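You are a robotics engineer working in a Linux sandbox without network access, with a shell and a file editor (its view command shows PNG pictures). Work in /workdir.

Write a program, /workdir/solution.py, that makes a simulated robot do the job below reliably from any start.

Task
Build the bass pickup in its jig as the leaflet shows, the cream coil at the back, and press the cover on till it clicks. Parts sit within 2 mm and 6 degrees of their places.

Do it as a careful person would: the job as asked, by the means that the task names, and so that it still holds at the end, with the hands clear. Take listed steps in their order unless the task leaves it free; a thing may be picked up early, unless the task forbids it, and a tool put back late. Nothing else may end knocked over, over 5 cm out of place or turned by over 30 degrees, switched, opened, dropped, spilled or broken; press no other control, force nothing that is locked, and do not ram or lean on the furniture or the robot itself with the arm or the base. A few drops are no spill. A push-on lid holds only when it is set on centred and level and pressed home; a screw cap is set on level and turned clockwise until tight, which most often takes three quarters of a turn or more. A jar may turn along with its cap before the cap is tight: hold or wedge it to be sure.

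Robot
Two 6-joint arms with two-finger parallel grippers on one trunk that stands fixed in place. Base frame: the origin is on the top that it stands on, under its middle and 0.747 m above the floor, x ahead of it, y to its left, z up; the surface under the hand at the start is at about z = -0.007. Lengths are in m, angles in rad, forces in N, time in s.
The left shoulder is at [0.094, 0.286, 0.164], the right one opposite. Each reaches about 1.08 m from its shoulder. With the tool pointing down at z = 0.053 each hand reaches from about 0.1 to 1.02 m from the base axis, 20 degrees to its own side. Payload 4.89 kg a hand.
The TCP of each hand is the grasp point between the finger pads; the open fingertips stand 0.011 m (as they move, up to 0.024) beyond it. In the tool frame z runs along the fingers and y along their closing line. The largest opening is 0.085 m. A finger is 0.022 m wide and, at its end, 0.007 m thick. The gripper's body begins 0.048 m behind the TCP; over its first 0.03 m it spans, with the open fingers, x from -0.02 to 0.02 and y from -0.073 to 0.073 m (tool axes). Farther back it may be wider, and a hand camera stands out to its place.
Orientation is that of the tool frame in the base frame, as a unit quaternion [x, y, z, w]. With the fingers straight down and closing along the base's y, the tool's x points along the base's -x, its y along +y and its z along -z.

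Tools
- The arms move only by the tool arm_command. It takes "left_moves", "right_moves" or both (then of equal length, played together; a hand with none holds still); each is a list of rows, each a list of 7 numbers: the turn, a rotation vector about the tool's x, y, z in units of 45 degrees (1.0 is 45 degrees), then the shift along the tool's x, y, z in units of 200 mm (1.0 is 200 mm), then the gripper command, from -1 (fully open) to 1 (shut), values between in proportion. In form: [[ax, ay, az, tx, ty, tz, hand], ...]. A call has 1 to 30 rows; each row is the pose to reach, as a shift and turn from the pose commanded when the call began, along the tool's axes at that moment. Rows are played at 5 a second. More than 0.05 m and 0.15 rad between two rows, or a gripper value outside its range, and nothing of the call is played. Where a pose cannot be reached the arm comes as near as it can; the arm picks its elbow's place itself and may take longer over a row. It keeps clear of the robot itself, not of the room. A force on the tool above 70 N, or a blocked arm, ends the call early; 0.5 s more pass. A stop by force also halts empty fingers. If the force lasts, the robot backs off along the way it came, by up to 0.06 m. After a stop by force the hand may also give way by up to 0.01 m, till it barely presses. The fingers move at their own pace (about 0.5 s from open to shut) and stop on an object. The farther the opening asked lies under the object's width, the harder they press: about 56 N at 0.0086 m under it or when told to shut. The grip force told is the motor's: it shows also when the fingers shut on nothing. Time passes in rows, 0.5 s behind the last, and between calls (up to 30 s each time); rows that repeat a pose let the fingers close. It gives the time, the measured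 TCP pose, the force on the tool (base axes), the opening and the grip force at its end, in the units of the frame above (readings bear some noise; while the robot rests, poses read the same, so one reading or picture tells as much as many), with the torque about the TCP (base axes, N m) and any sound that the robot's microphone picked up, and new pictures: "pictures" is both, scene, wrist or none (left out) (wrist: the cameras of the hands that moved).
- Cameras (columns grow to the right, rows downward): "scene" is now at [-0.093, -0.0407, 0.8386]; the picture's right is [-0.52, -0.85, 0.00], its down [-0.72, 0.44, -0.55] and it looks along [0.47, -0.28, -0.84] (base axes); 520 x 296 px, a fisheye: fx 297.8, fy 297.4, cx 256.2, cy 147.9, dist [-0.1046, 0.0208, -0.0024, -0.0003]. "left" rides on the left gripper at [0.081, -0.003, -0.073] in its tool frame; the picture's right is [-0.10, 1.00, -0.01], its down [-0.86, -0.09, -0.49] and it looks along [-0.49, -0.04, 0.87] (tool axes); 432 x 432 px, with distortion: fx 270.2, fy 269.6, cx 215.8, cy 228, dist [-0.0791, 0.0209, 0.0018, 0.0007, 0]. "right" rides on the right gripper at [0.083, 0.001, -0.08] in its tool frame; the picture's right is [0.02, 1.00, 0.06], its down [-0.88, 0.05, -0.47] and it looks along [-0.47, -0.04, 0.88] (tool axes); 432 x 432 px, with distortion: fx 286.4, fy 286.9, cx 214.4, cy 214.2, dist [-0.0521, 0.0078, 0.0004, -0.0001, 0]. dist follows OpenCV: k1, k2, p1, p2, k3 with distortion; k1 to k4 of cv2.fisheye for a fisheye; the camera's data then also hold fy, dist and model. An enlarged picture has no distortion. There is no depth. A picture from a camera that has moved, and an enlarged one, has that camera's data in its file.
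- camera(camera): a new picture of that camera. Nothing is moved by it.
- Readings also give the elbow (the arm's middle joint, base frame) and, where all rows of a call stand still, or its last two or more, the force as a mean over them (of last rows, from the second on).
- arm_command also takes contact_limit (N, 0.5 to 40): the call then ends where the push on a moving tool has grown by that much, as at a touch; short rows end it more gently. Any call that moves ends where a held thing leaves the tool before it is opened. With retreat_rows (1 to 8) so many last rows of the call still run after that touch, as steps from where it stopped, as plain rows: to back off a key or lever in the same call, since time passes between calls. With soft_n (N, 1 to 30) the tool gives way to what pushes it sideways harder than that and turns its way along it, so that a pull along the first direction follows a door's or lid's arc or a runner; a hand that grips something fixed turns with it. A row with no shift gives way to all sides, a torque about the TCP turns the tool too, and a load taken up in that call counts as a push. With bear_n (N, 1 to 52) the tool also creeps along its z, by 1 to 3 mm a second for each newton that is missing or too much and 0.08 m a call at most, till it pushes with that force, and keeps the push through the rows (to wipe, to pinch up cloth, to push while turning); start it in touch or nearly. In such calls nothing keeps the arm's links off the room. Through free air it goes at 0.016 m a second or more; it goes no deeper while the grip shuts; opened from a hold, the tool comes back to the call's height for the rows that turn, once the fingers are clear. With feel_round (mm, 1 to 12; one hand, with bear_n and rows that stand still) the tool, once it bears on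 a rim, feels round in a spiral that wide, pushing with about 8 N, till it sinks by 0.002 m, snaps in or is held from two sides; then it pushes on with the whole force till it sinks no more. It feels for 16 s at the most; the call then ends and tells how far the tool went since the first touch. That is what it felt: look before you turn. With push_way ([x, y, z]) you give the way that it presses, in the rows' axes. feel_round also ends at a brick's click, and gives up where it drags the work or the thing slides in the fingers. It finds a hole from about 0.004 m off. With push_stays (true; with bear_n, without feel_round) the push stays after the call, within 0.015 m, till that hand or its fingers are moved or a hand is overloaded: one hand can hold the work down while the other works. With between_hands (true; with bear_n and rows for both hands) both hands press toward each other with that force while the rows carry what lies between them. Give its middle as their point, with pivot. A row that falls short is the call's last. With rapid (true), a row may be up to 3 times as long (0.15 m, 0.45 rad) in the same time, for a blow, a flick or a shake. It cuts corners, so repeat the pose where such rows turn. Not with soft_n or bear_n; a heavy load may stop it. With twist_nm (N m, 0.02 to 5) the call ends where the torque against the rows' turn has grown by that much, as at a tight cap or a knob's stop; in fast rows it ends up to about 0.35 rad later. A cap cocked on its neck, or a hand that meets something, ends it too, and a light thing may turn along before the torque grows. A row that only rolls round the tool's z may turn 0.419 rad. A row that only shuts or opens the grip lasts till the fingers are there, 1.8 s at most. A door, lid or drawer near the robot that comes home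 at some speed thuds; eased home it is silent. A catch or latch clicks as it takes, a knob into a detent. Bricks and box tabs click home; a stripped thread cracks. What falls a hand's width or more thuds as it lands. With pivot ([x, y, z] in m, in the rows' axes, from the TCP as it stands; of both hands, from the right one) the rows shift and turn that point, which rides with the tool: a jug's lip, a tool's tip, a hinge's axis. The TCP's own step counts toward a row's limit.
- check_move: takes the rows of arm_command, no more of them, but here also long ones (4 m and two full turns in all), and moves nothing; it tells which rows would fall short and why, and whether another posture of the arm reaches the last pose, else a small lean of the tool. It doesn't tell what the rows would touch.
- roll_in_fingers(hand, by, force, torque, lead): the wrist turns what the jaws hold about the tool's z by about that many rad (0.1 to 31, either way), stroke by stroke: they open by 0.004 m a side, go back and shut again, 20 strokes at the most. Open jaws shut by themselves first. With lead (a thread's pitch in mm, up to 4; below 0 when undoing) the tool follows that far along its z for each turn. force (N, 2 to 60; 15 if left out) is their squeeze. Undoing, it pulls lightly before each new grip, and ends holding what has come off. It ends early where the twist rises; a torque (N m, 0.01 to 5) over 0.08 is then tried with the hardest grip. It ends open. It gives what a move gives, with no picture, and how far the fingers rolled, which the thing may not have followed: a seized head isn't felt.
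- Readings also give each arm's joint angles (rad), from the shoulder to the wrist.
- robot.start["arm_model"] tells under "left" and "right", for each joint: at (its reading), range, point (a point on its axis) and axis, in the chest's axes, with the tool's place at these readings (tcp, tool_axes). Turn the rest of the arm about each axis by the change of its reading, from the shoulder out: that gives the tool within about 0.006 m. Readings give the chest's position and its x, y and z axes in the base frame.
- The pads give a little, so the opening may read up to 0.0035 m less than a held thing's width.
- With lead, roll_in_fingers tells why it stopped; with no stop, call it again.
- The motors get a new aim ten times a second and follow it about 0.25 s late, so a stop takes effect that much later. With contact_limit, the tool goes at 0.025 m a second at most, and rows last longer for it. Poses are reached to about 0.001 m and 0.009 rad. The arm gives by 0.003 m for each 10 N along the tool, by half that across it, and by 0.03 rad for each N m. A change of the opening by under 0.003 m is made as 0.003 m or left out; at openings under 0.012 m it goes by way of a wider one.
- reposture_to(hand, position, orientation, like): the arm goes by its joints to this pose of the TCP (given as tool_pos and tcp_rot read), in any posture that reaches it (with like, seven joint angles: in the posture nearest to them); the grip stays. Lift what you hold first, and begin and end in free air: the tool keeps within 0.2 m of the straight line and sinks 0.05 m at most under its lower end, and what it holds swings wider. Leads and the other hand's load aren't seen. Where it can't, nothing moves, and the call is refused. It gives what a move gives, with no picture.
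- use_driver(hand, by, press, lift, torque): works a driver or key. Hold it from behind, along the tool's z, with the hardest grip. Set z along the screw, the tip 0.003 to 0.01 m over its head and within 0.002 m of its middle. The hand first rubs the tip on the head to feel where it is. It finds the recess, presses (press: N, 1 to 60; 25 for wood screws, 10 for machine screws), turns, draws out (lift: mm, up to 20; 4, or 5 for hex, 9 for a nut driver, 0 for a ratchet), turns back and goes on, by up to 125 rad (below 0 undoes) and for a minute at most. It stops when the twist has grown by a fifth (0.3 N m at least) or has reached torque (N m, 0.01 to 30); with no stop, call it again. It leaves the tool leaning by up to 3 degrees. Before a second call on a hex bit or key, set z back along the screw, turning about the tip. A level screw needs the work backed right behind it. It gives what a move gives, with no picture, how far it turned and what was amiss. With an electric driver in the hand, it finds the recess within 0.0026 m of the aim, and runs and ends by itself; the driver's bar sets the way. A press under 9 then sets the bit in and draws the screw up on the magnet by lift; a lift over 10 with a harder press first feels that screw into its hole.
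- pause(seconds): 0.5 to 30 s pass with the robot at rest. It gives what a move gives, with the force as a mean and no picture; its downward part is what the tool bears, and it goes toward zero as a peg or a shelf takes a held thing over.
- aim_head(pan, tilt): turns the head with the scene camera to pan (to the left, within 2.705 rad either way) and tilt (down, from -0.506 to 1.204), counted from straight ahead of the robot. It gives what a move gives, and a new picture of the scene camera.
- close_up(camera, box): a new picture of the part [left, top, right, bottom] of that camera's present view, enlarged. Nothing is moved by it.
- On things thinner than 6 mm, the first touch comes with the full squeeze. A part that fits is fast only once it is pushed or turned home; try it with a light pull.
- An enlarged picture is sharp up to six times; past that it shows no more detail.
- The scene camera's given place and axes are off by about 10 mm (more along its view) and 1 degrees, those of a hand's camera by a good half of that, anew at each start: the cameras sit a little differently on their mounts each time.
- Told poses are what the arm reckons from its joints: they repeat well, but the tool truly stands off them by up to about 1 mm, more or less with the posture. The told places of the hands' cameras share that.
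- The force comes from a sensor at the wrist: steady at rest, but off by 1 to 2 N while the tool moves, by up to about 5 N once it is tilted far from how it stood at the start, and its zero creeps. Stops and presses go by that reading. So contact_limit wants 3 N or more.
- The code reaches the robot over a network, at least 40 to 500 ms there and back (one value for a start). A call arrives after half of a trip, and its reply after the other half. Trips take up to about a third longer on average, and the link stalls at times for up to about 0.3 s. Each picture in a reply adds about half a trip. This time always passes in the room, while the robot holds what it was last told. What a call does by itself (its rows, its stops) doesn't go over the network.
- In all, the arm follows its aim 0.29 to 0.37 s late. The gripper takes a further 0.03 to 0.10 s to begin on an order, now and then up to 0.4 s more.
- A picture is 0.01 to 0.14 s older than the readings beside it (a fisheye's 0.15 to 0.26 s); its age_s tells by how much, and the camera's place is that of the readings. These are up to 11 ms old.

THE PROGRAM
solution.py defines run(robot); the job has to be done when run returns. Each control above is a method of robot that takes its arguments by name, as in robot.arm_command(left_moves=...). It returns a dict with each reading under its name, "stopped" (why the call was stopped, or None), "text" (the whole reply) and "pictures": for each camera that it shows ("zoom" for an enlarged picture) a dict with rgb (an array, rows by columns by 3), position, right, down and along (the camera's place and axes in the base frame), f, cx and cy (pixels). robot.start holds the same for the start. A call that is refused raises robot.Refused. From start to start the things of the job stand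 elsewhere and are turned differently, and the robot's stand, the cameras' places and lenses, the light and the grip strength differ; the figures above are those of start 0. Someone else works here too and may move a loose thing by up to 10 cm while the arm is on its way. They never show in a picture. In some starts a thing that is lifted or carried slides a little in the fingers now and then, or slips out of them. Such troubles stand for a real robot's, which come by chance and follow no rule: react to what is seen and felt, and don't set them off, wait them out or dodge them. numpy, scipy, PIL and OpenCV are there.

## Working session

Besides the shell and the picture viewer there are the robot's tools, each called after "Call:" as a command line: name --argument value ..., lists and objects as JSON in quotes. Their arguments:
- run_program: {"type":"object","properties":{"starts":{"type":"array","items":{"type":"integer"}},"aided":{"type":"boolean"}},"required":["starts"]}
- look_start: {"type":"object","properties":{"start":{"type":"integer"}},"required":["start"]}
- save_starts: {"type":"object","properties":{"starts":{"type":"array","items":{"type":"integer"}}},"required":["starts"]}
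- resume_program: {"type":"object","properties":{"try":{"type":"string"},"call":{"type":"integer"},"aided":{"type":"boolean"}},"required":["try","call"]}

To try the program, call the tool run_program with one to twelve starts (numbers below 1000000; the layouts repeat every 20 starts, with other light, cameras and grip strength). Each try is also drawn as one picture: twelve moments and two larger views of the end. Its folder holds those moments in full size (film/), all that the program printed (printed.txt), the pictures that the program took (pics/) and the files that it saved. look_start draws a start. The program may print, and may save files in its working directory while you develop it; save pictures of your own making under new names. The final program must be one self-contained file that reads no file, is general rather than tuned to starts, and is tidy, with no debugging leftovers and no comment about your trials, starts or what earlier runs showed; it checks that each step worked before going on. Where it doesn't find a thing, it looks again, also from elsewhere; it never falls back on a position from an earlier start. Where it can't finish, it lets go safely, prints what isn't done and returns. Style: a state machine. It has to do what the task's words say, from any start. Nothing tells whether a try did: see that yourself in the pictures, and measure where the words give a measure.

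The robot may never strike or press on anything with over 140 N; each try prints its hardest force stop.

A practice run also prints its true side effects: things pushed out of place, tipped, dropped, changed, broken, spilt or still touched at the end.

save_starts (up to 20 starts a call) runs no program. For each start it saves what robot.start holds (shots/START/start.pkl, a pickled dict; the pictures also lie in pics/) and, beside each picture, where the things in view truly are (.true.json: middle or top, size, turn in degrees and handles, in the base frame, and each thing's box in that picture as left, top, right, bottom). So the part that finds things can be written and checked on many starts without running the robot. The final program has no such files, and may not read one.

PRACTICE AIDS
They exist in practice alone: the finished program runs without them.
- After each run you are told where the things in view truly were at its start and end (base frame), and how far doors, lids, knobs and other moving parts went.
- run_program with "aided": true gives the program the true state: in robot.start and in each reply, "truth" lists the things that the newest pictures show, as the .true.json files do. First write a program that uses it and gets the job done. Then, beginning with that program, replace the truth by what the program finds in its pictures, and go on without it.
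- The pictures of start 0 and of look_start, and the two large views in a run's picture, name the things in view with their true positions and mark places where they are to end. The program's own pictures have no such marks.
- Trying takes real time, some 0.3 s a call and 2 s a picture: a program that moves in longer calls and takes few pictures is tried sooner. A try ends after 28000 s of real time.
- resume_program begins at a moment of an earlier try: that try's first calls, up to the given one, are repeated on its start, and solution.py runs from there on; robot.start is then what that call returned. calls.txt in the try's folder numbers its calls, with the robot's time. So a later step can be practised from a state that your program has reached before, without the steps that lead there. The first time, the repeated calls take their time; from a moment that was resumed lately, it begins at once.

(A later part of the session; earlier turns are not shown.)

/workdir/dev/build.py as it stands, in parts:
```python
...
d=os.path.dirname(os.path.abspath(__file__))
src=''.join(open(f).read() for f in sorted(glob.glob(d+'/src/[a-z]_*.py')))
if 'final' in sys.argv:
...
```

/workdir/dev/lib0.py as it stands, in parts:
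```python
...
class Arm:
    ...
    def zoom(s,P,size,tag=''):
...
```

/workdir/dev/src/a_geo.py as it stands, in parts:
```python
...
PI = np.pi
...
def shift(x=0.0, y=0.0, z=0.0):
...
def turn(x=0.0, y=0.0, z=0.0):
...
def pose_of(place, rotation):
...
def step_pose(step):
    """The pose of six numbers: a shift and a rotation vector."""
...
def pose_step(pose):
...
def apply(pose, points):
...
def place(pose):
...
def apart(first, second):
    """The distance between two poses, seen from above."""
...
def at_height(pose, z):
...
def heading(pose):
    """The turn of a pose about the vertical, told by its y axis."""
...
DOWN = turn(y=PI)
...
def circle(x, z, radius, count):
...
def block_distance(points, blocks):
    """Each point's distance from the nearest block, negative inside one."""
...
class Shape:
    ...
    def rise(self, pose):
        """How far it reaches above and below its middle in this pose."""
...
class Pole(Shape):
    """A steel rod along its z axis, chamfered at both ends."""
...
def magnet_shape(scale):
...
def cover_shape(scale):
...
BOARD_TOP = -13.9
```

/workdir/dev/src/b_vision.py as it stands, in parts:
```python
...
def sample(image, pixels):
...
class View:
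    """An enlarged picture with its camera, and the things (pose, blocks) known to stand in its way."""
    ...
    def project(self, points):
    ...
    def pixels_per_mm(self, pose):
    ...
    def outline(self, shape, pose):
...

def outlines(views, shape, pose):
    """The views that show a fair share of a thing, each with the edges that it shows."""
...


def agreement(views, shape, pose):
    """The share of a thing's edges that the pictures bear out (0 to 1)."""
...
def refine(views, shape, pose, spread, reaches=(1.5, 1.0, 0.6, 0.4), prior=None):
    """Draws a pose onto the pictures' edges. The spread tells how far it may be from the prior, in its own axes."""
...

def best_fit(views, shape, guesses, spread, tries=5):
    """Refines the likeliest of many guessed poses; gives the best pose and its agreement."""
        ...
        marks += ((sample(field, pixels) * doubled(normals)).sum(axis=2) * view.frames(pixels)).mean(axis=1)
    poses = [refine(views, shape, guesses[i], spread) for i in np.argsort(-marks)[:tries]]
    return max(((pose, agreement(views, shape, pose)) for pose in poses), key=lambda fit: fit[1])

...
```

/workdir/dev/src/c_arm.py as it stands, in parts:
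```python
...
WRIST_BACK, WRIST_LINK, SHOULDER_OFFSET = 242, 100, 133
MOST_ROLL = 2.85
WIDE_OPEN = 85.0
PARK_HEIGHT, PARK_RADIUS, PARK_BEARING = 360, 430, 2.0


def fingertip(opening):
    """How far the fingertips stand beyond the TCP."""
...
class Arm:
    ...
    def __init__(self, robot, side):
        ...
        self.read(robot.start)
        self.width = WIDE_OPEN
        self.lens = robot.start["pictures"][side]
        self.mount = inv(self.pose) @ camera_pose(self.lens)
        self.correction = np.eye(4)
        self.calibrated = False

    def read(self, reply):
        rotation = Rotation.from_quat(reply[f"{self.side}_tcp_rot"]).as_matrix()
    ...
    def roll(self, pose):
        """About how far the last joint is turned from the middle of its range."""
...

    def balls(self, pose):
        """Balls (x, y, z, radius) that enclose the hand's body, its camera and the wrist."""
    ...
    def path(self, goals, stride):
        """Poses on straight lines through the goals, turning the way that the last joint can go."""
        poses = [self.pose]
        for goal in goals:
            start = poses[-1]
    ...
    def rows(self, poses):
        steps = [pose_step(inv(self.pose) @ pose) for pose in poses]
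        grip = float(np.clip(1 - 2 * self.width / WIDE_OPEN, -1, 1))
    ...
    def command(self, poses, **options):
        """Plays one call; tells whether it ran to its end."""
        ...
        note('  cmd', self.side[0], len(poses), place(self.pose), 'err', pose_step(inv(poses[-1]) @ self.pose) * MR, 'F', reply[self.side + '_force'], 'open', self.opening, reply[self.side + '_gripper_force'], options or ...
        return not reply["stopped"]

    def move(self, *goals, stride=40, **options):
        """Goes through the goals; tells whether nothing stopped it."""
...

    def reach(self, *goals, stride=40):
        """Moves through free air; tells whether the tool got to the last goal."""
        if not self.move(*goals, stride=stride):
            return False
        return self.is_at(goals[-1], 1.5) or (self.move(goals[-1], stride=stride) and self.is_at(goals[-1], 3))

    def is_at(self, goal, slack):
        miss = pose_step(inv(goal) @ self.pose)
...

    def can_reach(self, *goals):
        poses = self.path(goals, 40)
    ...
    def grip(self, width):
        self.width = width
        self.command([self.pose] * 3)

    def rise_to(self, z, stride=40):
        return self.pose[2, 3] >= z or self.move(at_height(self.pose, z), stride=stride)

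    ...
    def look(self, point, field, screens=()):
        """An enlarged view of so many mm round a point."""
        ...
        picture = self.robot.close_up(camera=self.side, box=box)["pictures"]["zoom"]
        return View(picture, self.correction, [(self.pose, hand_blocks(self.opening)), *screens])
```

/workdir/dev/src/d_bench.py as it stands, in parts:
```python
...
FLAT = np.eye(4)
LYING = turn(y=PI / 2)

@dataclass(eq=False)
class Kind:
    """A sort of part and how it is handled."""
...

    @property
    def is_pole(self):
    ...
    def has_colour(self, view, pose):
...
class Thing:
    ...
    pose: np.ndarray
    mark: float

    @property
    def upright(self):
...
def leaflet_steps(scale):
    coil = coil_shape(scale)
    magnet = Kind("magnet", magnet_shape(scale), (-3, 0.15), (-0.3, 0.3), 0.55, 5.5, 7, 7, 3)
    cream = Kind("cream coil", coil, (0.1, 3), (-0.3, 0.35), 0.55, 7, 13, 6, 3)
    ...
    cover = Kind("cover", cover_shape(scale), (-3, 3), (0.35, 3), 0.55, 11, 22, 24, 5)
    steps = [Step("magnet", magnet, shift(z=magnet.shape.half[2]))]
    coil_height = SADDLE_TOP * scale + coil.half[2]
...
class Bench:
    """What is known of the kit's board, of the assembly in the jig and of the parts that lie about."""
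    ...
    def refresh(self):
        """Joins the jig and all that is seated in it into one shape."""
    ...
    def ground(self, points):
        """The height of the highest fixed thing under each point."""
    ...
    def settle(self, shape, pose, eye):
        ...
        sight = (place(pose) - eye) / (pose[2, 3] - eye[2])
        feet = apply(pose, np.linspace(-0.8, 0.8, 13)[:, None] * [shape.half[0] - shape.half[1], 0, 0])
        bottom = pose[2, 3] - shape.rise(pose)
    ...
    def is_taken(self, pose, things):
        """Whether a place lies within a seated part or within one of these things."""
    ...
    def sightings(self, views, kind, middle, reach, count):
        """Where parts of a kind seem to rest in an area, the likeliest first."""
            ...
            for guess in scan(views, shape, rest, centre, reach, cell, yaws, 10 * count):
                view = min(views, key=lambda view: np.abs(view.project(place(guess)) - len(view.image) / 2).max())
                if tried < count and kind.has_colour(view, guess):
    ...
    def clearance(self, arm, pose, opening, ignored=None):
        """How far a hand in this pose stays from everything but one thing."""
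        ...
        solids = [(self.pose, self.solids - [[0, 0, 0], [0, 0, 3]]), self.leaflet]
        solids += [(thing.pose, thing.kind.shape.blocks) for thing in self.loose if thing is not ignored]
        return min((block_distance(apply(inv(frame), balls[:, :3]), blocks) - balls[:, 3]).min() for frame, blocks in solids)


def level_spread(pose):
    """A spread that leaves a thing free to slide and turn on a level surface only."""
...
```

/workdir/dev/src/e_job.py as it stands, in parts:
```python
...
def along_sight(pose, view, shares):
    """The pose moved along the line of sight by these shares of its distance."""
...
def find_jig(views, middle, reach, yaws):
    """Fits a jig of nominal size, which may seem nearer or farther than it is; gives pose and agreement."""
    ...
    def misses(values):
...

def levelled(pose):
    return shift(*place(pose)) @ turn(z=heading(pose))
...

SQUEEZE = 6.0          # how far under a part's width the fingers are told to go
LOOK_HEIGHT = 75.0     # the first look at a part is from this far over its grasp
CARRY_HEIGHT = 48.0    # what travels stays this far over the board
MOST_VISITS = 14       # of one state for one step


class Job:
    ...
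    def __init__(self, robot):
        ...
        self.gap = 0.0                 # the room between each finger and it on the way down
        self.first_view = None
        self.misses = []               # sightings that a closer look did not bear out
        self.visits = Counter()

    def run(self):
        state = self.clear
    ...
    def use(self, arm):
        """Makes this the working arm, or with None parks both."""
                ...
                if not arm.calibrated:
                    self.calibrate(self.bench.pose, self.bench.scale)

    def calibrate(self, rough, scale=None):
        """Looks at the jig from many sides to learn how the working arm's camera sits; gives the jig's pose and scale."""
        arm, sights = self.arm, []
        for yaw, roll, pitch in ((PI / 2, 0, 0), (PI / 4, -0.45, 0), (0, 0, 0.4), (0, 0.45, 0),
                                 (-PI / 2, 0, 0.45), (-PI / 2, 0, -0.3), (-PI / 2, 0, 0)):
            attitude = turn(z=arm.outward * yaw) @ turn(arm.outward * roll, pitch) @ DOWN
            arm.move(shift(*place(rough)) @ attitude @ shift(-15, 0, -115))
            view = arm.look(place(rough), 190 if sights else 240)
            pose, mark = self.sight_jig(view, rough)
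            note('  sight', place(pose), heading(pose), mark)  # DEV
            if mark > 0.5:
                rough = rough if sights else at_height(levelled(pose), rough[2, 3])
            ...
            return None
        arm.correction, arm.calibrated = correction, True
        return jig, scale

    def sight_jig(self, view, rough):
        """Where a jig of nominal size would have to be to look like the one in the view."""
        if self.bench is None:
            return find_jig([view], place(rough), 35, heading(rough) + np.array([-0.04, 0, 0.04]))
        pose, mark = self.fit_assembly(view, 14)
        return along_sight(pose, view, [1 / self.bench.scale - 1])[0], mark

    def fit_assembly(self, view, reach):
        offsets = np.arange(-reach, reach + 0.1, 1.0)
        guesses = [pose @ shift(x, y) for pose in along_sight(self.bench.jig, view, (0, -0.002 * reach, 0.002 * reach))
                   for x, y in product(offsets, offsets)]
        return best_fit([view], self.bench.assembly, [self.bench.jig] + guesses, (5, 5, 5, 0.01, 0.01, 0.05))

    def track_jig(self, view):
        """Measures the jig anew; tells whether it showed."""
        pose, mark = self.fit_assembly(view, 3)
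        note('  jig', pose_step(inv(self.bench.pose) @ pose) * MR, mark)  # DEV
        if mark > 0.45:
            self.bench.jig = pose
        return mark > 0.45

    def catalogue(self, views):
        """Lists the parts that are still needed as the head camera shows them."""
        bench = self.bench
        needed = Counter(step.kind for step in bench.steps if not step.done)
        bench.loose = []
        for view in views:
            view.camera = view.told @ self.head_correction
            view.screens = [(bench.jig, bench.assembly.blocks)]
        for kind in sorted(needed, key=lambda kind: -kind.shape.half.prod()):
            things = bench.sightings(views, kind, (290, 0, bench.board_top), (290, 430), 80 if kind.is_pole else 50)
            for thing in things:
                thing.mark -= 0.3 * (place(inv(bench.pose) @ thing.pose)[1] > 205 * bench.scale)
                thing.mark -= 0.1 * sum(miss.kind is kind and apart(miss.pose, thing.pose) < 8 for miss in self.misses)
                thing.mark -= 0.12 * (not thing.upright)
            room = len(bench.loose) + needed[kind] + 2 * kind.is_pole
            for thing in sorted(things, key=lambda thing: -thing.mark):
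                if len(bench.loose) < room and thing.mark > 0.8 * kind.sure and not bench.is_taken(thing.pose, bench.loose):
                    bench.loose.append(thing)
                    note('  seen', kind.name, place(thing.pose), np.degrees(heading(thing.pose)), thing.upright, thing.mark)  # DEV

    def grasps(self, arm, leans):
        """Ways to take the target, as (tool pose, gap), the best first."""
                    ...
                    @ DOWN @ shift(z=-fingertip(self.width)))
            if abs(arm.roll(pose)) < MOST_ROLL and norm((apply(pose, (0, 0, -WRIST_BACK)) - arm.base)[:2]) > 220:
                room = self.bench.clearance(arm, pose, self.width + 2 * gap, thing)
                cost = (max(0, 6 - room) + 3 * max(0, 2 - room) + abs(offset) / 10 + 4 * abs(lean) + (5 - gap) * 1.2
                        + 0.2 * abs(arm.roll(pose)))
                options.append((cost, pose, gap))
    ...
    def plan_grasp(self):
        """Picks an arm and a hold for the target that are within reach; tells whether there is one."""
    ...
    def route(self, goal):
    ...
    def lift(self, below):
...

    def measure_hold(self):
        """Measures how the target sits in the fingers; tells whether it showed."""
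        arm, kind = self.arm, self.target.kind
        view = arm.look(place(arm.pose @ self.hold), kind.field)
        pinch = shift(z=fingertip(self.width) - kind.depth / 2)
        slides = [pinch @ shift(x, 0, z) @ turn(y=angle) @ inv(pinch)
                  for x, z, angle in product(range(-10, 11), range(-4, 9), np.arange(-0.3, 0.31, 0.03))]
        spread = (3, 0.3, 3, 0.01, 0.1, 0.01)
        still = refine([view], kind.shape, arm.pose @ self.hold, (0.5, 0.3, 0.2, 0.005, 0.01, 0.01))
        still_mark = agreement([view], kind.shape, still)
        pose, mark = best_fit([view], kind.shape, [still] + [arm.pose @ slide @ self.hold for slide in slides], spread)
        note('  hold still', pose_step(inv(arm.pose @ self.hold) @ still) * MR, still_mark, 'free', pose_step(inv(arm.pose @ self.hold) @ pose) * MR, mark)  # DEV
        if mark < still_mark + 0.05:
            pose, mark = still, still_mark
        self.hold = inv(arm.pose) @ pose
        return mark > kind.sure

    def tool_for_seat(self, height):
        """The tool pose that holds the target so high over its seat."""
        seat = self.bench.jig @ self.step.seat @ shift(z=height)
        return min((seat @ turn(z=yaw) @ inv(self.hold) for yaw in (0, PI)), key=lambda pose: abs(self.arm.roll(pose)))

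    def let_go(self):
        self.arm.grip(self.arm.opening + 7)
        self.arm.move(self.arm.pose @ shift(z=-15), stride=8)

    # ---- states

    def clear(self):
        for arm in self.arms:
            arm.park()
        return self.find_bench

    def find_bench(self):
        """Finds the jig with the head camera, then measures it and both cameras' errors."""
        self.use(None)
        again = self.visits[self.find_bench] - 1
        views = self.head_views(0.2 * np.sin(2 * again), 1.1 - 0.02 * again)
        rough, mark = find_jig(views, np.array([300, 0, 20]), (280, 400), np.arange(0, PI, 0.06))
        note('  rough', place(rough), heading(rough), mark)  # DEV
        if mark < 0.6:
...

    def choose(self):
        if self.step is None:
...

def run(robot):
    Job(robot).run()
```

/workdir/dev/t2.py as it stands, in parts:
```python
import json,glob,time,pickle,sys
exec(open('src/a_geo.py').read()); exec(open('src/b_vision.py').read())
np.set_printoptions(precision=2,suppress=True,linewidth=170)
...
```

```bash
cd /workdir
cd dev && cat > common.py <<'E'
import json,glob,time,pickle,sys,os
D=os.path.dirname(os.path.abspath(__file__))
for f in sorted(glob.glob(D+'/src/[a-z]_*.py')): exec(compile(open(f).read(),f,'exec'))
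np.set_printoptions(precision=2,suppress=True,linewidth=190,legacy='1.25')
MR = np.array([1, 1, 1, 1e3, 1e3, 1e3])
def note(*a): print(*[round(float(x), 2) if isinstance(x, (float, np.floating)) else x for x in a])
def keep(*a): pass
def load(f):
    d=json.load(open(f[:-4]+'.json')); d['rgb']=cv2.imread(f)[...,::-1].copy(); return d
def rgb(v): return np.clip(np.exp(v.image)-25,0,255).astype(np.uint8)
def overlay(v,shape,pose,size=380,field=None,text='',dots=True):
    c=v.project(place(pose)); k=size/(field*v.pixels_per_mm(pose)) if field else size/len(v.image)
    M=np.array([[k,0,size/2-k*c[0]],[0,k,size/2-k*c[1]]]) if field else np.array([[k,0,0],[0,k,0]])
    im=cv2.warpAffine(getattr(v,'rgb',None) if hasattr(v,'rgb') else rgb(v),M,(size,size),flags=cv2.INTER_CUBIC)
    if dots:
      for p in v.project(apply(pose,v.outline(shape,pose)[:,:3])): cv2.circle(im,tuple(np.round(M@np.r_[p,1]*8).astype(int)),6,(0,255,255),-1,cv2.LINE_AA,3)
    cv2.putText(im,text,(2,12),0,.4,(255,255,0),1); return im
def sheet(ims,cols,fn=D+'/../pics/m.png'):
    ims=list(ims)
    while len(ims)%cols: ims.append(ims[0]*0)
    cv2.imwrite(fn,np.vstack([np.hstack(ims[i:i+cols]) for i in range(0,len(ims),cols)])[...,::-1])
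def fits(run):
    out=[]
    with open(run+'/fits.pkl','rb') as f:
        while True:
            try: e=pickle.load(f); e['run']=run; out.append(e)
            except EOFError: return out
def view_of(e):
    p=load(f"{e['run']}/pics/{e['call']:03d}_zoom.png"); v=View(p,np.eye(4),e['screens']); v.camera=e['camera']; v.rgb=p['rgb']; return v
E
cat > t3.py <<'E'
from common import *
J=pickle.load(open('J.pkl','rb')); M=pickle.load(open('polemarks.pkl','rb'))
R=[]
for s in J:
    vs=[View(load(f),np.eye(4)) for f in sorted(glob.glob(f'../runs/007_start{s}/pics/*zoom.png'))]
    b=Bench(levelled(J[s]@turn(z=PI)),1.0); k=b.steps[3].kind; sh=k.shape; acc=[]
    for t in b.sightings(vs,k,(290,0,b.board_top),(290,430),80):
        if not t.upright or b.is_taken(t.pose,acc): continue
        acc.append(t); p=t.pose
        v=min(vs,key=lambda v:np.abs(v.project(place(p))-260).max())
        top=place(p)+[0,0,12]; c=place(v.camera); hit=(c+(top-c)*(10-c[2])/(top[2]-c[2]))[:2]
        true=np.min(norm(np.array(M[s])[:,:2]*1000-hit,axis=1))<7
        ring=lambda r: sample(v.image,v.project(apply(p,circle(0,12,r,16)[:,:3]))[None])[0].mean(1)
        d=ring(2.2)-np.minimum(ring(4.2),ring(5.5))
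        R.append((true,t.mark,np.sort(d)[2],overlay(v,sh,p,78,45,'%d %d'%(t.mark*100,np.sort(d)[2]*100),False)))
f=lambda r:r[1]+min(r[2],.25)
T=sorted([r for r in R if r[0]],key=f); F=sorted([r for r in R if not r[0]],key=lambda r:-f(r))
print(len(T),np.array([f(r) for r in T[:20]]),np.array([f(r) for r in F[:20]]))
sheet([r[3] for r in T[:36]+F[:54]],18)
E
python t3.py
```

```text
102 [-0.07 -0.04 -0.04  0.01  0.14  0.19  0.22  0.23  0.24  0.25  0.57  0.61  0.64  0.64  0.66  0.66  0.67  0.67  0.68  0.68] [0.75 0.71 0.7  0.7  0.69 0.69 0.69 0.69 0.68 0.68 0.67 0.67 0.67 0.67 0.67 0.67 0.67 0.67 0.67 0.67]
```

View /workdir/pics/m.png

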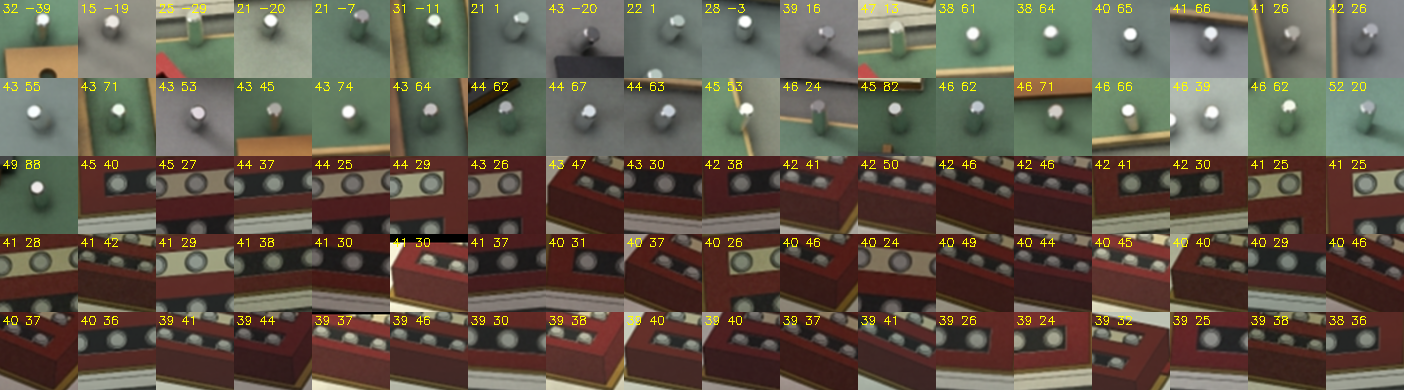

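```bash
cd /workdir/dev && sed -i 's/if not t.upright or b.is_taken(t.pose,acc): continue/if not t.upright or b.is_taken(t.pose,acc) or place(inv(b.pose)@t.pose)[1]>210: continue/; s/T\[:36\]+F\[:54\]/F[:54]/' t3.py && python t3.py
```

```text
102 [-0.07 -0.04 -0.04  0.01  0.14  0.19  0.22  0.23  0.24  0.25  0.57  0.61  0.64  0.64  0.66  0.66  0.67  0.67  0.68  0.68] [0.75 0.62 0.61 0.59 0.57 0.57 0.57 0.57 0.56 0.56 0.56 0.56 0.56 0.55 0.55 0.54 0.54 0.54 0.54 0.54]
```

View /workdir/pics/m.png

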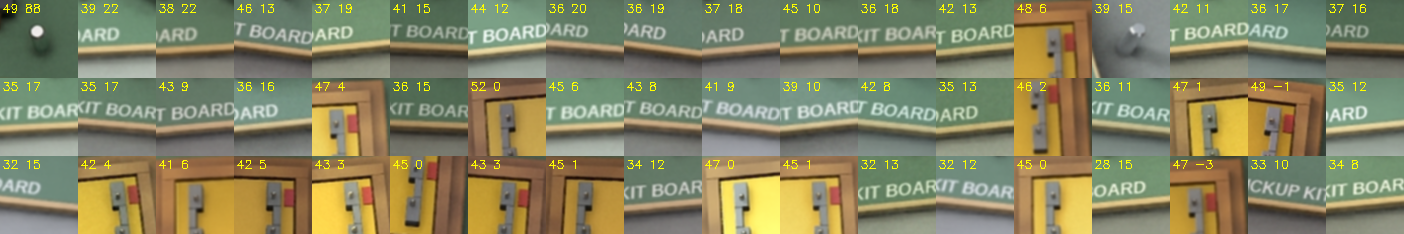

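```bash
cd /workdir/dev/src && python - <<'E'
import re
def sub(f,*pairs):
    s=open(f).read()
    for a,b in zip(pairs[::2],pairs[1::2]):
        assert s.count(a)==1,(f,a,s.count(a)); s=s.replace(a,b)
    open(f,'w').write(s)
def between(f,a,b,new):
    s=open(f).read(); i=s.index(a); j=s.index(b,i) if b else len(s); open(f,'w').write(s[:i]+new+s[j:])
open('../ed.py','w').write('''import os
os.chdir(os.path.dirname(os.path.abspath(__file__))+'/src')
def sub(f,*pairs):
    s=open(f).read()
    for a,b in zip(pairs[::2],pairs[1::2]):
        assert s.count(a)==1,(f,a,s.count(a)); s=s.replace(a,b)
    open(f,'w').write(s)
def between(f,a,b,new):
    s=open(f).read(); i=s.index(a); j=s.index(b,i) if b else len(s); open(f,'w').write(s[:i]+new+s[j:])
''')
sub('c_arm.py',"        self.width = WIDE_OPEN\n","""        self.aim = self.pose           # the commanded pose, which the rows of a call start from
        self.doubt = SCATTER ** 2      # the variance of its place
        self.width = WIDE_OPEN
""","WIDE_OPEN = 85.0\n","WIDE_OPEN = 85.0\nSCATTER = 0.3    # of where a move ends about its aim\n",
"poses = [self.pose]\n","poses = [self.aim]\n","pose_step(inv(self.pose) @ pose) for pose in poses","pose_step(inv(self.aim) @ pose) for pose in poses",
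"self.command([self.pose] * 3)","self.command([self.aim] * 3)","self.move(at_height(self.pose, z), stride=stride)","self.move(at_height(self.aim, z), stride=stride)",
'''        return not reply["stopped"]
''','''        self.follow(poses, reply["stopped"])
        return not reply["stopped"]

    def follow(self, poses, stopped):
        """Keeps track of the commanded pose, weighing what was asked against what is measured."""
        goal, way = poses[-1], place(poses[-1]) - place(self.aim)
        if stopped:
            goal = min(poses, key=lambda pose: norm(place(pose) - place(self.pose)))
            goal = shift(*way * (way @ (place(self.pose) - place(goal))) / (way @ way + 1e-9)) @ goal
        miss, turned = pose_step(inv(goal) @ self.pose), norm(pose_step(inv(self.aim) @ goal)[3:])
        if norm(miss[:3]) > 2.5 or norm(miss[3:]) > 0.025:
            goal, self.doubt = self.pose, SCATTER ** 2
        elif norm(way) > 1:
            self.doubt += (0.002 * norm(way)) ** 2 + 0.001
            gain = self.doubt / (self.doubt + SCATTER ** 2)
            goal = goal @ step_pose(np.r_[gain * miss[:3], 0.1 * (turned > 0.02) * miss[3:]])
            self.doubt *= 1 - gain
        self.aim = goal
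''',
'''        return View(picture, self.correction,''','''        View.call = self.robot.calls  # DEV
        return View(picture, self.correction,''')
between('c_arm.py','    def reach(','    def can_reach','''    def reach(self, *goals, stride=40):
        """Moves through free air; tells whether the tool got to the last goal."""
        self.move(*goals, stride=stride)
        miss = pose_step(inv(goals[-1]) @ self.pose)
        return norm(miss[:3]) < 5 and norm(miss[3:]) < 0.05

''')
sub('c_arm.py','''    def balls(self''','''    def may_reach(self, pose):
        """A quick test of the last joint's range and of the nearness to the arm's own base."""
        return abs(self.roll(pose)) < MOST_ROLL and norm((apply(pose, (0, 0, -WRIST_BACK)) - self.base)[:2]) > 220

    def balls(self''')
sub('b_vision.py','''def best_fit(views, shape, guesses, spread, tries=5):''','''def best_fit(views, shape, guesses, spread, tries=6, prior=None):''',
'''    poses = [refine(views, shape, guesses[i], spread) for i in np.argsort(-marks)[:tries]]
''','''    corners = np.array(list(product(*shape.blocks[0].T, [1])))
    starts = [guesses[0]]
    for _ in range(tries):
        marks[norm((guesses - starts[-1]) @ corners.T, axis=1).max(axis=1) < 1.5] = -np.inf
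        starts.append(guesses[marks.argmax()])
    poses = [refine(views, shape, start, spread, prior=prior) for start in starts]
''','''def outlines(''','''def shine(view, pole, pose):
    """By how much a pole's upper face outshines its rim all round, as it does for the head camera."""
    rings = np.array([apply(pose, circle(0, pole.half[2], radius, 16)[:, :3]) for radius in (0.5, 2.2, 4.2, 5.5)])
    tones = sample(view.image, view.project(rings)).mean(axis=2)
    return np.sort(tones[:2].min(axis=0) - tones[2:].min(axis=0))[2]


def outlines(''')
between('d_bench.py','@dataclass(eq=False)\nclass Kind','    @property','''SURE = 0.53    # the agreement at which a hand camera's fit is believed


@dataclass(eq=False)
class Kind:
    """A sort of part and how it is handled."""
    name: str
    shape: Shape
    brightness: tuple    # range of its log brightness against the picture's
    redness: tuple       # range of its log red against green
    depth: float         # how far the fingertips reach below its top
    proud: float         # how far its top stands, seated, over what lies under the fingertips
    entry: float         # how high over its seat it first meets the assembly
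    guided: float        # below this height over its seat it can only go home
    squeeze: float = 8   # how far under its width the fingers are told to go
    push: float = 5      # the force at which lowering it ends
    snaps: bool = False

''')
between('d_bench.py','    magnet = Kind(','    steps = [','''    magnet = Kind("magnet", magnet_shape(scale), (-3, 0.15), (-0.3, 0.3), depth=5.5, proud=7, entry=7, guided=2, push=4)
    cream = Kind("cream coil", coil, (0.1, 3), (-0.3, 0.35), depth=7, proud=13, entry=6, guided=2)
    black = Kind("black coil", coil, (-3, 0.1), (-0.3, 0.35), depth=3.5, proud=0, entry=13, guided=4.8)
    pole = Kind("pole", Pole(scale), (-0.5, 3), (-0.3, 0.3), depth=9, proud=3.8, entry=20, guided=13, push=8)
    cover = Kind("cover", cover_shape(scale), (-3, 3), (0.35, 3), depth=11, proud=22, entry=24, guided=4,
                 squeeze=6, snaps=True)
''')
sub('d_bench.py',"    mark: float\n","    mark: float\n    likely: bool = True\n",
"np.linspace(-0.8, 0.8, 13)[:, None] * [shape.half[0] - shape.half[1], 0, 0]","np.linspace(-1, 1, 17)[:, None] * [shape.half[0] - shape.half[1], 0, 0]",
"for thing in self.loose if thing is not ignored]","for thing in self.loose if thing.likely and thing is not ignored]",
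'''def level_spread(''','''    def free_spots(self, radius):
        """Places on the bare board with nothing within the radius."""
        ring = np.vstack([circle(0, 0, share * radius, 16)[:, :3] for share in (0.3, 0.65, 1)])
        for x, y in product(range(-270, 271, 30), range(-80, 161, 30)):
            spot = self.pose @ shift(x, y, BOARD_TOP * self.scale)
            if np.allclose(self.ground(apply(spot, ring)), self.board_top) and all(
                    block_distance(place(inv(thing.pose) @ spot)[None], thing.kind.shape.blocks)[0] > radius
                    for thing in self.loose):
                yield spot


def level_spread(''')
s=open('d_bench.py').read().replace("in solids)\n\n\n    def free","in solids)\n\n    def free"); open('d_bench.py','w').write(s)

sub('e_job.py',"SQUEEZE = 6.0          # how far under a part's width the fingers are told to go\n","",
"MOST_VISITS = 14       # of one state for one step\n","""MOST_VISITS = 24       # of one state for one step
SHUFFLES = ((0, 0), (0, 0), (0.6, 0), (-0.6, 0), (1.3, 0), (-1.3, 0))    # where a part is offered to its seat, in turn
PITCH = 0.96           # of the hand that takes a lying pole to stand it up
""",
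'''        for yaw, roll, pitch in ((PI / 2, 0, 0), (PI / 4, -0.45, 0), (0, 0, 0.4), (0, 0.45, 0),
                                 (-PI / 2, 0, 0.45), (-PI / 2, 0, -0.3), (-PI / 2, 0, 0)):''',
'''        for yaw, roll, pitch, height in ((PI / 2, 0, 0, 130), (PI / 2, 0, 0, 65), (0, -0.5, 0, 90), (0, 0, 0.4, 80),
                                         (0, 0.5, 0, 90), (-PI / 2, 0, 0.5, 80), (-PI / 2, 0, -0.3, 100),
                                         (-PI / 2, 0, 0, 190), (-PI / 2, 0, 0, 65)):''',"shift(-15, 0, -115)","shift(-15, 0, -height)",
"190 if sights else 240","160 if sights else 240",
"        self.first_view = None\n","        self.first_view = None\n        self.offers = 0                # how often the held part was offered to its seat\n        self.snapped = False\n        self.unswept = []              # places still to be searched with a hand camera\n",
"if abs(arm.roll(pose)) < MOST_ROLL and norm((apply(pose, (0, 0, -WRIST_BACK)) - arm.base)[:2]) > 220:","if arm.may_reach(pose):",
"            note('  sight', place(pose), heading(pose), mark)  # DEV\n","            keep('sight', view, 'jig', 1.0, pose, mark)  # DEV\n")
between('e_job.py','    def sight_jig','    def grasps','''    def sight_jig(self, view, rough):
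        """Where a jig of nominal size would have to be to look like the one in the view."""
        if self.bench is None:
            return find_jig([view], place(rough), 35, heading(rough) + np.array([-0.04, 0, 0.04]))
        jig, offsets = self.bench.jig, np.arange(-14, 14.1, 1.0)
        guesses = [pose @ shift(x, y) for pose in along_sight(jig, view, (-0.04, 0, 0.04)) for x, y in product(offsets, offsets)]
        pose, mark = best_fit([view], self.bench.assembly, [jig] + guesses, (10, 10, 10, 0.02, 0.02, 0.05))
        return along_sight(pose, view, [1 / self.bench.scale - 1])[0], mark

    def track_jig(self, screen):
        """Measures the jig anew, past a thing (pose, shape) that hides some of it; tells whether it showed."""
        bench = self.bench
        view = self.arm.look(place(bench.jig), 150, [(screen[0], screen[1].blocks + [[-1], [1]])])
        guesses = [bench.jig @ shift(x, y) for x, y in product(range(-5, 6), repeat=2)]
        pose, mark = best_fit([view], bench.assembly, [bench.jig] + guesses, (3, 3, 0.01, 0.0002, 0.0002, 0.02), 2)
        note('  jig', pose_step(inv(bench.pose) @ pose) * MR, mark)  # DEV
        keep('jig', view, bench.assembly, bench.scale, pose, mark)  # DEV
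        if mark > 0.4:
            bench.jig = at_height(levelled(pose), bench.jig[2, 3])
        return mark > 0.4

    def doubt(self, thing):
        """What speaks against a sighting: its place among look-alikes, an odd rest, closer looks in vain."""
        x, y, _ = place(inv(self.bench.pose) @ thing.pose) / self.bench.scale
        on_leaflet, on_label, on_jig = y > 205 and abs(x) < 320, -295 < x < -170 and -118 < y < -95, abs(x) < 55 and abs(y) < 35
        in_vain = sum(miss.kind is thing.kind and apart(miss.pose, thing.pose) < 8 for miss in self.misses)
        return 0.3 * on_leaflet + 0.1 * (on_label or on_jig) + 0.15 * in_vain

    def catalogue(self, views):
        """Lists the parts that are still needed as the head camera shows them."""
        bench = self.bench
        needed = Counter(step.kind for step in bench.steps if not step.done)
        bench.loose = []
        for view in views:
            view.camera = view.told @ self.head_correction
            view.screens = [(bench.jig, bench.assembly.blocks)]
        for kind in sorted(needed, key=lambda kind: -kind.shape.half.prod()):
            things = bench.sightings(views, kind, (290, 0, bench.board_top), (290, 430), 100 if kind.is_pole else 50)
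            for thing in things:
                if kind.is_pole and thing.upright:
                    thing.mark += np.clip(shine(central_view(views, thing.pose), kind.shape, thing.pose), -0.05, 0.25)
                thing.mark -= self.doubt(thing)
            rank = 0
            for thing in sorted(things, key=lambda thing: -thing.mark):
                if rank < needed[kind] + 2 * kind.is_pole and thing.mark > 0.42 and not bench.is_taken(thing.pose, bench.loose):
                    thing.likely, rank = rank < needed[kind], rank + 1
                    bench.loose.append(thing)
                    note('  seen', kind.name, place(thing.pose), np.degrees(heading(thing.pose)), thing.upright, thing.mark)  # DEV

    def spot(self, view, kind, middle, reach):
        """The best fit of a kind of part in an area of a hand camera's view, leaving out the other known things."""
        bench, shape, fits = self.bench, kind.shape, []
        others = [thing for thing in bench.loose if thing is not self.target and thing.likely]
        near = [seen for seen in bench.sightings([view], kind, middle, reach, 12) if not bench.is_taken(seen.pose, others)]
        for seen in near[:4]:
            guesses = [shift(x, y) @ pose for pose in along_sight(seen.pose, view, np.arange(-0.1, 0.101, 0.01))
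                       for x, y in product(range(-2, 3), repeat=2)]
            fits.append(best_fit([view], shape, [seen.pose] + guesses, level_spread(seen.pose, 3)))
        return Thing(kind, *max(fits, key=lambda fit: fit[1], default=(shift(*middle), 0.0)))

''')
between('e_job.py','    def measure_hold','    # ---- states','''    def measure_hold(self):
        """Measures how the target sits in the fingers; tells whether it showed."""
        arm, kind = self.arm, self.target.kind
        held = arm.pose @ self.hold
        view = arm.look(place(held), kind.field)
        still = refine([view], kind.shape, held, (0.3, 0.3, 0.05, 0.002, 0.003, 0.005))
        still_mark = agreement([view], kind.shape, still)
        pinch = arm.pose @ shift(z=fingertip(self.width) - kind.depth / 2)
        slid = [pinch @ shift(x, 0, z) @ turn(y=angle) @ inv(pinch) @ held
                for x, z, angle in product(range(-10, 11), range(-4, 9), np.arange(-0.3, 0.31, 0.03))]
        pose, mark = best_fit([view], kind.shape, [held] + slid, (1.5, 0.3, 1.5, 0.004, 0.04, 0.005), prior=held)
        note('  hold still', pose_step(inv(held) @ still) * MR, still_mark, 'free', pose_step(inv(held) @ pose) * MR, mark, 'SLID' * (mark >= still_mark + 0.07))  # DEV
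        if mark < still_mark + 0.07:
            pose, mark = still, still_mark
        keep('hold', view, kind.name, self.bench.scale, pose, mark)  # DEV
        self.hold = inv(arm.pose) @ pose
        return mark > 0.45

    def facing(self, frame, tool):
        """A tool pose given in a frame that may be turned end for end, whichever suits the wrist."""
        return min((frame @ turn(z=yaw) @ tool for yaw in (0, PI)), key=lambda pose: abs(self.arm.roll(pose)))

    def tool_for_seat(self, height, shuffle=(0, 0)):
        """The aim that holds the target so high over its seat. A turn finer than the arm can make is left out."""
        arm = self.arm
        goal = self.facing(self.bench.jig @ self.step.seat @ shift(*shuffle, height), inv(self.hold))
        if norm(pose_step(inv(arm.pose) @ goal)[3:]) > 0.01:
            return goal
        foot = apply(self.hold, (0, 0, -self.step.kind.shape.half[2]))
        return pose_of(apply(goal, foot) - arm.pose[:3, :3] @ foot, arm.aim)

    def let_go(self):
        self.arm.grip(self.width + 7)
        self.arm.move(self.arm.aim @ shift(z=-20), stride=8)
        self.lift(25)

    def find_stage(self, radius, attitudes):
        """A free spot on the board where the hand can take these poses, given from the spot; None without one."""
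        arm, bench, asked = self.arm, self.bench, 0
        for spot in sorted(bench.free_spots(radius), key=lambda spot: apart(spot, arm.pose) + 0.5 * apart(spot, bench.pose)):
            stages = [spot @ turn(z=yaw) for yaw in np.arange(0, 2 * PI, PI / 6)]
            for stage in sorted(stages, key=lambda stage: abs(arm.roll(stage @ attitudes[0]))):
                poses = [stage @ attitude for attitude in attitudes]
                if all(arm.may_reach(pose) and bench.clearance(arm, pose, self.width + 8) > 2 for pose in poses):
                    if arm.can_reach(*self.route(at_height(poses[0], arm.pose[2, 3])), *poses):
                        note('  stage', place(stage), np.degrees(heading(stage)), asked)  # DEV
                        return stage
                    asked += 1
                    if asked > 60:
                        return None
        return None

    def lower_onto(self, goal):
        """Carries the held part over to a tool pose and lowers it till it touches; tells whether it is still held."""
        arm = self.arm
        if arm.reach(*self.route(at_height(goal, max(arm.pose[2, 3], goal[2, 3] + 8))), stride=25):
            if arm.move(shift(z=5) @ goal, stride=5, contact_limit=8):
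                arm.move(shift(z=-3) @ goal, stride=1.5, contact_limit=3)
        return self.holding()

''')
between('e_job.py','    def choose(','def run(robot)','''    def sweep(self):
        """Searches the whole top with a hand camera, beginning where the part was last seen."""
        bench, kind = self.bench, self.step.kind
        if self.visits[self.sweep] == 1:
            last = self.target.pose if self.target else bench.pose
            spots = [shift(x, y, bench.board_top) for x, y in product(range(60, 541, 120), range(-360, 361, 120))]
            self.unswept = [at_height(last, bench.board_top)] + sorted(spots, key=lambda spot: apart(spot, last))
        self.use(self.arm or self.arms[0])
        arm, self.target = self.arm, None
        arm.width = WIDE_OPEN
        while self.unswept:
            spot = self.unswept.pop(0)
            stations = [spot @ turn(z=yaw) @ turn(y=lean) @ DOWN @ shift(-30, 0, -190)
                        for lean, yaw in product((0, -0.45), np.arange(0, 2 * PI, PI / 2))]
            station = next((pose for pose in stations if arm.may_reach(pose) and bench.clearance(arm, pose, WIDE_OPEN) > 15
                            and arm.can_reach(*self.route(pose))), None)
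            if station is not None and arm.reach(*self.route(station)):
                thing = self.spot(arm.look(place(spot), 200, [(bench.jig, bench.assembly.blocks)]), kind, place(spot), 75)
                note('  swept', place(spot), place(thing.pose), thing.mark)  # DEV
                if thing.mark - self.doubt(thing) > 0.45:
                    bench.loose.append(thing)
                    return self.choose
        return self.give_up

    def choose(self):
        if self.step is None:
            return self.finish
        things = [thing for thing in self.bench.loose if thing.kind is self.step.kind]
        if not things:
            return self.survey if self.visits[self.survey] < 2 + self.visits[self.grasp] else self.sweep
        self.target = max(things, key=lambda thing: thing.mark)
        return self.locate

    def locate(self):
        """Takes a first close look at the target."""
        thing, bench = self.target, self.bench
        if not self.plan_grasp():
            return self.pass_over
        arm, kind = self.arm, thing.kind
        arm.width = self.width + 45
        if not arm.reach(*self.route(shift(z=LOOK_HEIGHT) @ thing.pose @ inv(self.hold))):
            return self.pass_over
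        self.first_view = arm.look(place(thing.pose), kind.field + 40, [(bench.jig, bench.assembly.blocks)])
        seen = self.spot(self.first_view, kind, place(thing.pose) - (0, 0, kind.shape.rise(thing.pose)), 25)
        note('  first', place(seen.pose) - place(thing.pose), seen.upright, seen.mark)  # DEV
        keep('first', self.first_view, kind.name, bench.scale, seen.pose, seen.mark)  # DEV
        if seen.mark < SURE - 0.05:
            return self.pass_over
        moved = apart(seen.pose, thing.pose)
        thing.pose, thing.likely = seen.pose, True
        return self.locate if moved > 15 else self.grasp

    def pass_over(self):
        """The target is not where it seemed to be, or out of reach."""
        self.misses.append(self.target)
        self.bench.loose.remove(self.target)
        if self.arm:
            self.lift(25)
        return self.survey if self.target.mark > 0.62 else self.choose

    def grasp(self):
        """Measures the target from just over it, and takes it."""
        thing, bench = self.target, self.bench
        if not self.plan_grasp():
            return self.pass_over
        arm, kind = self.arm, thing.kind
        goal = thing.pose @ inv(self.hold)
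        arm.width = self.width + 2 * self.gap + 14
        if not arm.reach(shift(z=LOOK_HEIGHT) @ goal, shift(z=kind.depth + 22) @ goal, stride=20):
            return self.pass_over
        view = arm.look(place(thing.pose), kind.field, [(bench.jig, bench.assembly.blocks)])
        guesses = along_sight(thing.pose, self.first_view, np.r_[0, -0.1:0.101:0.003])
        both, _ = best_fit([self.first_view, view], kind.shape, guesses, level_spread(thing.pose, 3))
        pose = refine([view], kind.shape, both, level_spread(both))
        mark = agreement([view], kind.shape, pose)
        note('  second', place(pose), 'moved', place(pose) - place(thing.pose), 'foot', pose[2, 3] - kind.shape.rise(pose) - self.bench.board_top, 'uv', place(inv(self.bench.pose) @ pose)[:2] / self.bench.scale, mark)  # DEV
        keep('second', view, kind.name, bench.scale, pose, mark)  # DEV
        if mark < SURE:
            return self.pass_over
        thing.pose, goal = pose, pose @ inv(self.hold)
        arm.grip(self.width + 2 * self.gap)
        arm.move(goal, stride=4, contact_limit=5)
        if arm.pose[2, 3] - goal[2, 3] < kind.depth - 1.5:
            arm.grip(self.width - kind.squeeze)
        if arm.width > self.width or not self.holding():
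            note('  GRASP FAILED')  # DEV
            self.failed_grasps.append(goal)
            self.let_go()
            return self.locate
        self.hold, self.offers = squared_hold(inv(arm.pose) @ pose), 0
        bench.loose.remove(thing)
        self.lift(arm.pose[2, 3] - pose[2, 3] + kind.shape.rise(pose))
        if not self.holding():
            return self.dropped
        return self.carry if thing.upright else self.stand_up

    def stand_up(self):
        """Lays a lying pole on a free spot, takes it there with the hand pitched, and sets it down on its end."""
        arm, kind = self.arm, self.target.kind
        radius, _, half = kind.shape.half
        if self.hold[0, 2] > 0:
            self.hold = self.hold @ turn(y=PI)
        lying = shift(z=radius) @ LYING
        pitched = [shift(half - 6.2, 0, 1.2) @ turn(y=angle) @ DOWN @ shift(11, 0, -fingertip(self.width))
                   for angle in np.linspace(0, PITCH, 8)]
        slant_hold = inv(pitched[-1]) @ lying
        raising = [shift(z=half + 14) @ turn(y=angle) @ inv(slant_hold) for angle in np.linspace(PI / 2, 0, 7)]
        stage = self.find_stage(30, [lying @ inv(self.hold), pitched[4], pitched[-1], raising[3], shift(z=half) @ inv(slant_hold)])
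        if stage is None:
            return self.set_down
        if not self.lower_onto(stage @ lying @ inv(self.hold)):
            return self.dropped
        stage = shift(z=(arm.pose @ self.hold)[2, 3] - radius - stage[2, 3]) @ stage
        arm.grip(self.width + 5)
        arm.move(*[stage @ shift(z=1) @ pose for pose in pitched])
        arm.move(stage @ shift(z=-0.3) @ pitched[-1])
        arm.grip(self.width - kind.squeeze)
        self.hold = squared_hold(inv(arm.pose) @ stage @ lying)
        if not (self.holding() and arm.move(*[stage @ pose for pose in raising], stride=10) and self.holding()):
            return self.dropped
        self.measure_hold()
        if not self.lower_onto(stage @ shift(z=half) @ inv(self.hold)):
            return self.dropped
        return self.release

    def set_down(self):
        """Puts the held part on a free spot, to be taken anew."""
        arm, shape = self.arm, self.target.kind.shape
        self.lift(50)
        held = arm.pose @ self.hold
        rest = FLAT if held[2, 2] > 0.8 else turn(z=-heading(arm.pose)) @ pose_of((0, 0, 0), held)
        attitude = shift(z=shape.rise(rest)) @ rest @ inv(self.hold)
        stage = self.find_stage(shape.half.max() + 12, [attitude])
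        if not self.lower_onto(self.target.pose @ inv(self.hold) if stage is None else stage @ attitude):
            return self.dropped
        return self.release

    def release(self):
        """Leaves the held part where it has been lowered."""
        self.target.pose = self.arm.pose @ self.hold
        if self.target.upright:
            self.target.pose = levelled(self.target.pose)
        self.bench.loose.append(self.target)
        self.let_go()
        return self.locate

    def carry(self):
        over = self.tool_for_seat(self.target.kind.entry + 12)
        self.arm.move(at_height(over, max(over[2, 3], self.arm.pose[2, 3])), stride=25)
        return self.insert if self.holding() else self.dropped

    def insert(self):
        """Lines the held part up with its seat and lowers it in by touch."""
        arm, kind = self.arm, self.target.kind
        if self.offers == len(SHUFFLES) or not self.measure_hold():
            return self.set_down
        shuffle = SHUFFLES[self.offers]
        if not self.offers:
            if not self.track_jig((arm.pose @ self.hold, kind.shape)):
                return self.set_down
            arm.move(self.tool_for_seat(kind.entry + 7), stride=8)
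            arm.move(self.tool_for_seat(kind.entry + 3), stride=3, contact_limit=5)
            if not self.holding():
                return self.dropped
            self.measure_hold()
        self.offers += 1
        arm.move(self.tool_for_seat(kind.entry + 1.5, shuffle), stride=3)
        arm.move(self.tool_for_seat(max(0, kind.depth - kind.proud) - 0.5, shuffle), stride=2, contact_limit=kind.push)
        short = (arm.pose @ self.hold)[2, 3] - (self.bench.jig @ self.step.seat)[2, 3]
        note('  inserted', place(inv(self.bench.jig @ self.step.seat) @ arm.pose @ self.hold), 'REFUSED' * int(short > kind.guided))  # DEV
        if short > kind.guided and self.holding():
            arm.move(shift(z=max(kind.entry + 4 - short, 4)) @ arm.aim, stride=5)
            return self.insert if self.holding() else self.dropped
        self.let_go()
        return self.verify

    def verify(self):
        """Looks whether the part sits in its seat."""
        arm, bench, step = self.arm, self.bench, self.step
        kind = step.kind
        arm.grip(WIDE_OPEN)
        self.track_jig((bench.jig @ step.seat, kind.shape))
        seat = bench.jig @ step.seat
        view = arm.look(place(seat) + (0, 0, kind.shape.half[2]), kind.field, [(bench.jig, bench.assembly.blocks)])
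        if kind.is_pole:
            guesses, spread = [seat @ shift(z=z) for z in np.arange(0, 14, 0.5)], (0.1, 0.1, 5, 0.003, 0.003, 0.003)
        else:
            guesses = [seat @ shift(z=z) @ turn(y=angle) for z, angle in product(range(7), np.r_[0, -0.09:0.1:0.03])]
            spread = (0.5, 0.5, 3, 0.01, 0.03, 0.02)
        pose, mark = best_fit([view], kind.shape, guesses, spread, prior=seat)
        miss = pose_step(inv(seat) @ pose)
        note('  VERIFY', step.name, miss * MR, mark, kind.has_colour(view, pose))  # DEV
        keep('verify', view, kind.name, bench.scale, pose, mark)  # DEV
        shown = mark > SURE and kind.has_colour(view, pose)
        in_line = norm(miss[:2]) < 1.5 and norm(miss[3:]) < 0.05
        self.target.pose = pose if shown else seat
        if shown and in_line and abs(miss[2]) < 1 and self.snapped == kind.snaps:
            return self.accept
        if kind.is_pole or (shown and in_line and miss[2] < kind.guided + 2):
            return self.press
        return self.take_back

    def press(self):
        """Pushes the part home with the shut fingers, the cover till it clicks, and feels how high it then stands."""
        arm, kind = self.arm, self.step.kind
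        top = self.bench.jig @ self.step.seat @ shift(z=kind.shape.half[2])
        tool = self.facing(top, DOWN @ shift(z=-fingertip(0)))
        arm.grip(0)
        arm.move(shift(z=16) @ tool, stride=15)
        arm.move(shift(z=-3) @ tool, stride=2.5, contact_limit=4)
        for force in (25, 40, 52) if kind.snaps else (12, 25):
            note('  felt', arm.pose[2, 3] - tool[2, 3])  # DEV
            if self.snapped or (not kind.snaps and arm.pose[2, 3] - tool[2, 3] < 1):
                break
            arm.command([arm.aim] * 12, bear_n=force)
            self.snapped = kind.snaps and any(sound in arm.heard for sound in ("snap", "click"))
            arm.aim = shift(z=-0.4 * force) @ arm.pose
            arm.move(shift(z=6) @ arm.pose, stride=4)
            arm.move(shift(z=-3) @ tool, stride=2, contact_limit=4)
        height = arm.pose[2, 3] - tool[2, 3]
        note('  PRESSED', height, self.snapped)  # DEV
        self.lift(25)
        if height < -1.8:
            return self.survey
        return self.accept if height < 1.2 and self.snapped == kind.snaps else self.take_back

    def accept(self):
        step, bench = self.step, self.bench
        miss = pose_step(inv(bench.jig @ step.seat) @ self.target.pose)
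        step.offset = step.offset @ shift(*np.clip(miss[:2] / 2, -0.3, 0.3)) @ turn(z=np.clip(miss[5], -0.01, 0.01))
        step.done = True
        bench.refresh()
        self.visits.clear()
        return self.choose

    def take_back(self):
        """The part is not in its seat: it counts as lying about again."""
        self.bench.loose.append(self.target)
        return self.locate

    def dropped(self):
        self.target.pose = self.arm.pose @ self.hold
        self.let_go()
        return self.survey

    def finish(self):
        self.arm.width = WIDE_OPEN
        self.arm.rise_to(self.bench.board_top + 200)
        print("The pickup is built and its cover has clicked home.")

    def give_up(self):
        steps = [step.name for step in self.bench.steps if not step.done] if self.bench else ["all: the jig was not found"]
        print("Not done:", ", ".join(steps))


''')
sub('e_job.py',"        self.visits = Counter()\n","        self.failed_grasps = []\n        self.visits = Counter()\n",
"                        + 0.2 * abs(arm.roll(pose)))","                        + 0.2 * abs(arm.roll(pose)) + 2 * sum(alike(pose, failed) for failed in self.failed_grasps))",
'''def levelled(pose):''','''def alike(first, second):
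    step = pose_step(inv(first) @ second)
    return norm(step[:3]) < 10 and abs(first[:3, 1] @ second[:3, 1]) > 0.85


def squared_hold(hold):
    """A part's pose in the tool frame once the shut fingers have centred and squared it."""
    return shift(hold[0, 3], 0, hold[2, 3]) @ turn(y=np.arctan2(hold[0, 2], hold[2, 2]))


def levelled(pose):''',
'''                    self.calibrate(self.bench.pose, self.bench.scale)''','''                    self.calibrate(self.bench.pose, self.bench.scale)
                self.bench.jig = at_height(self.bench.jig, arm.jig_height or self.bench.jig[2, 3])''',
"arm.correction, arm.calibrated = correction, True","arm.correction, arm.calibrated, arm.jig_height = correction, True, jig[2, 3]")
sub('c_arm.py',"        self.calibrated = False\n","        self.calibrated = False\n        self.jig_height = None\n")
between('d_bench.py','def level_spread(',None,'''def level_spread(pose, rise=0.1):
    """A spread that leaves a thing free to slide and to turn about the vertical, but not to tilt."""
    upward = np.abs(pose[2, :3]) > 0.7
    return np.r_[np.where(upward, rise, 3), np.where(upward, 0.1, 0.002)]
''')
sub('d_bench.py',"view = min(views, key=lambda view: np.abs(view.project(place(guess)) - len(view.image) / 2).max())","view = central_view(views, guess)")
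sub('b_vision.py','def shine(','''def central_view(views, pose):
    return min(views, key=lambda view: np.abs(view.project(place(pose)) - len(view.image) / 2).max())


def shine(''')
sub('e_job.py',"def run(robot):\n","def run(robot):\n    robot = Counting(robot)  # DEV\n")
s=open('../build.py').read()
s=s.replace("def note(*a):","""class Counting:
    def __init__(s, robot): s.robot, s.calls, s.start, s.Refused = robot, 0, robot.start, robot.Refused
    def __getattr__(s, name):
        def call(**kw):
            r = getattr(s.robot, name)(**kw); s.calls += 1; Counting.n = s.calls
            return r
        return call
def keep(tag, view, shape, scale, pose, mark):
    import pickle
    if not isinstance(shape, str): shape = (shape.edges, shape.blocks)
    with open('fits.pkl', 'ab') as f:
        pickle.dump(dict(tag=tag, call=view.call, camera=view.camera, screens=view.screens, shape=shape, scale=scale, pose=pose, mark=mark), f)
def note(*a):""").replace("print(*[round","print(getattr(Counting, 'n', 0), *[round")
open('../build.py','w').write(s)
E
cd /workdir && python dev/build.py
```

```text
1405 lines
```

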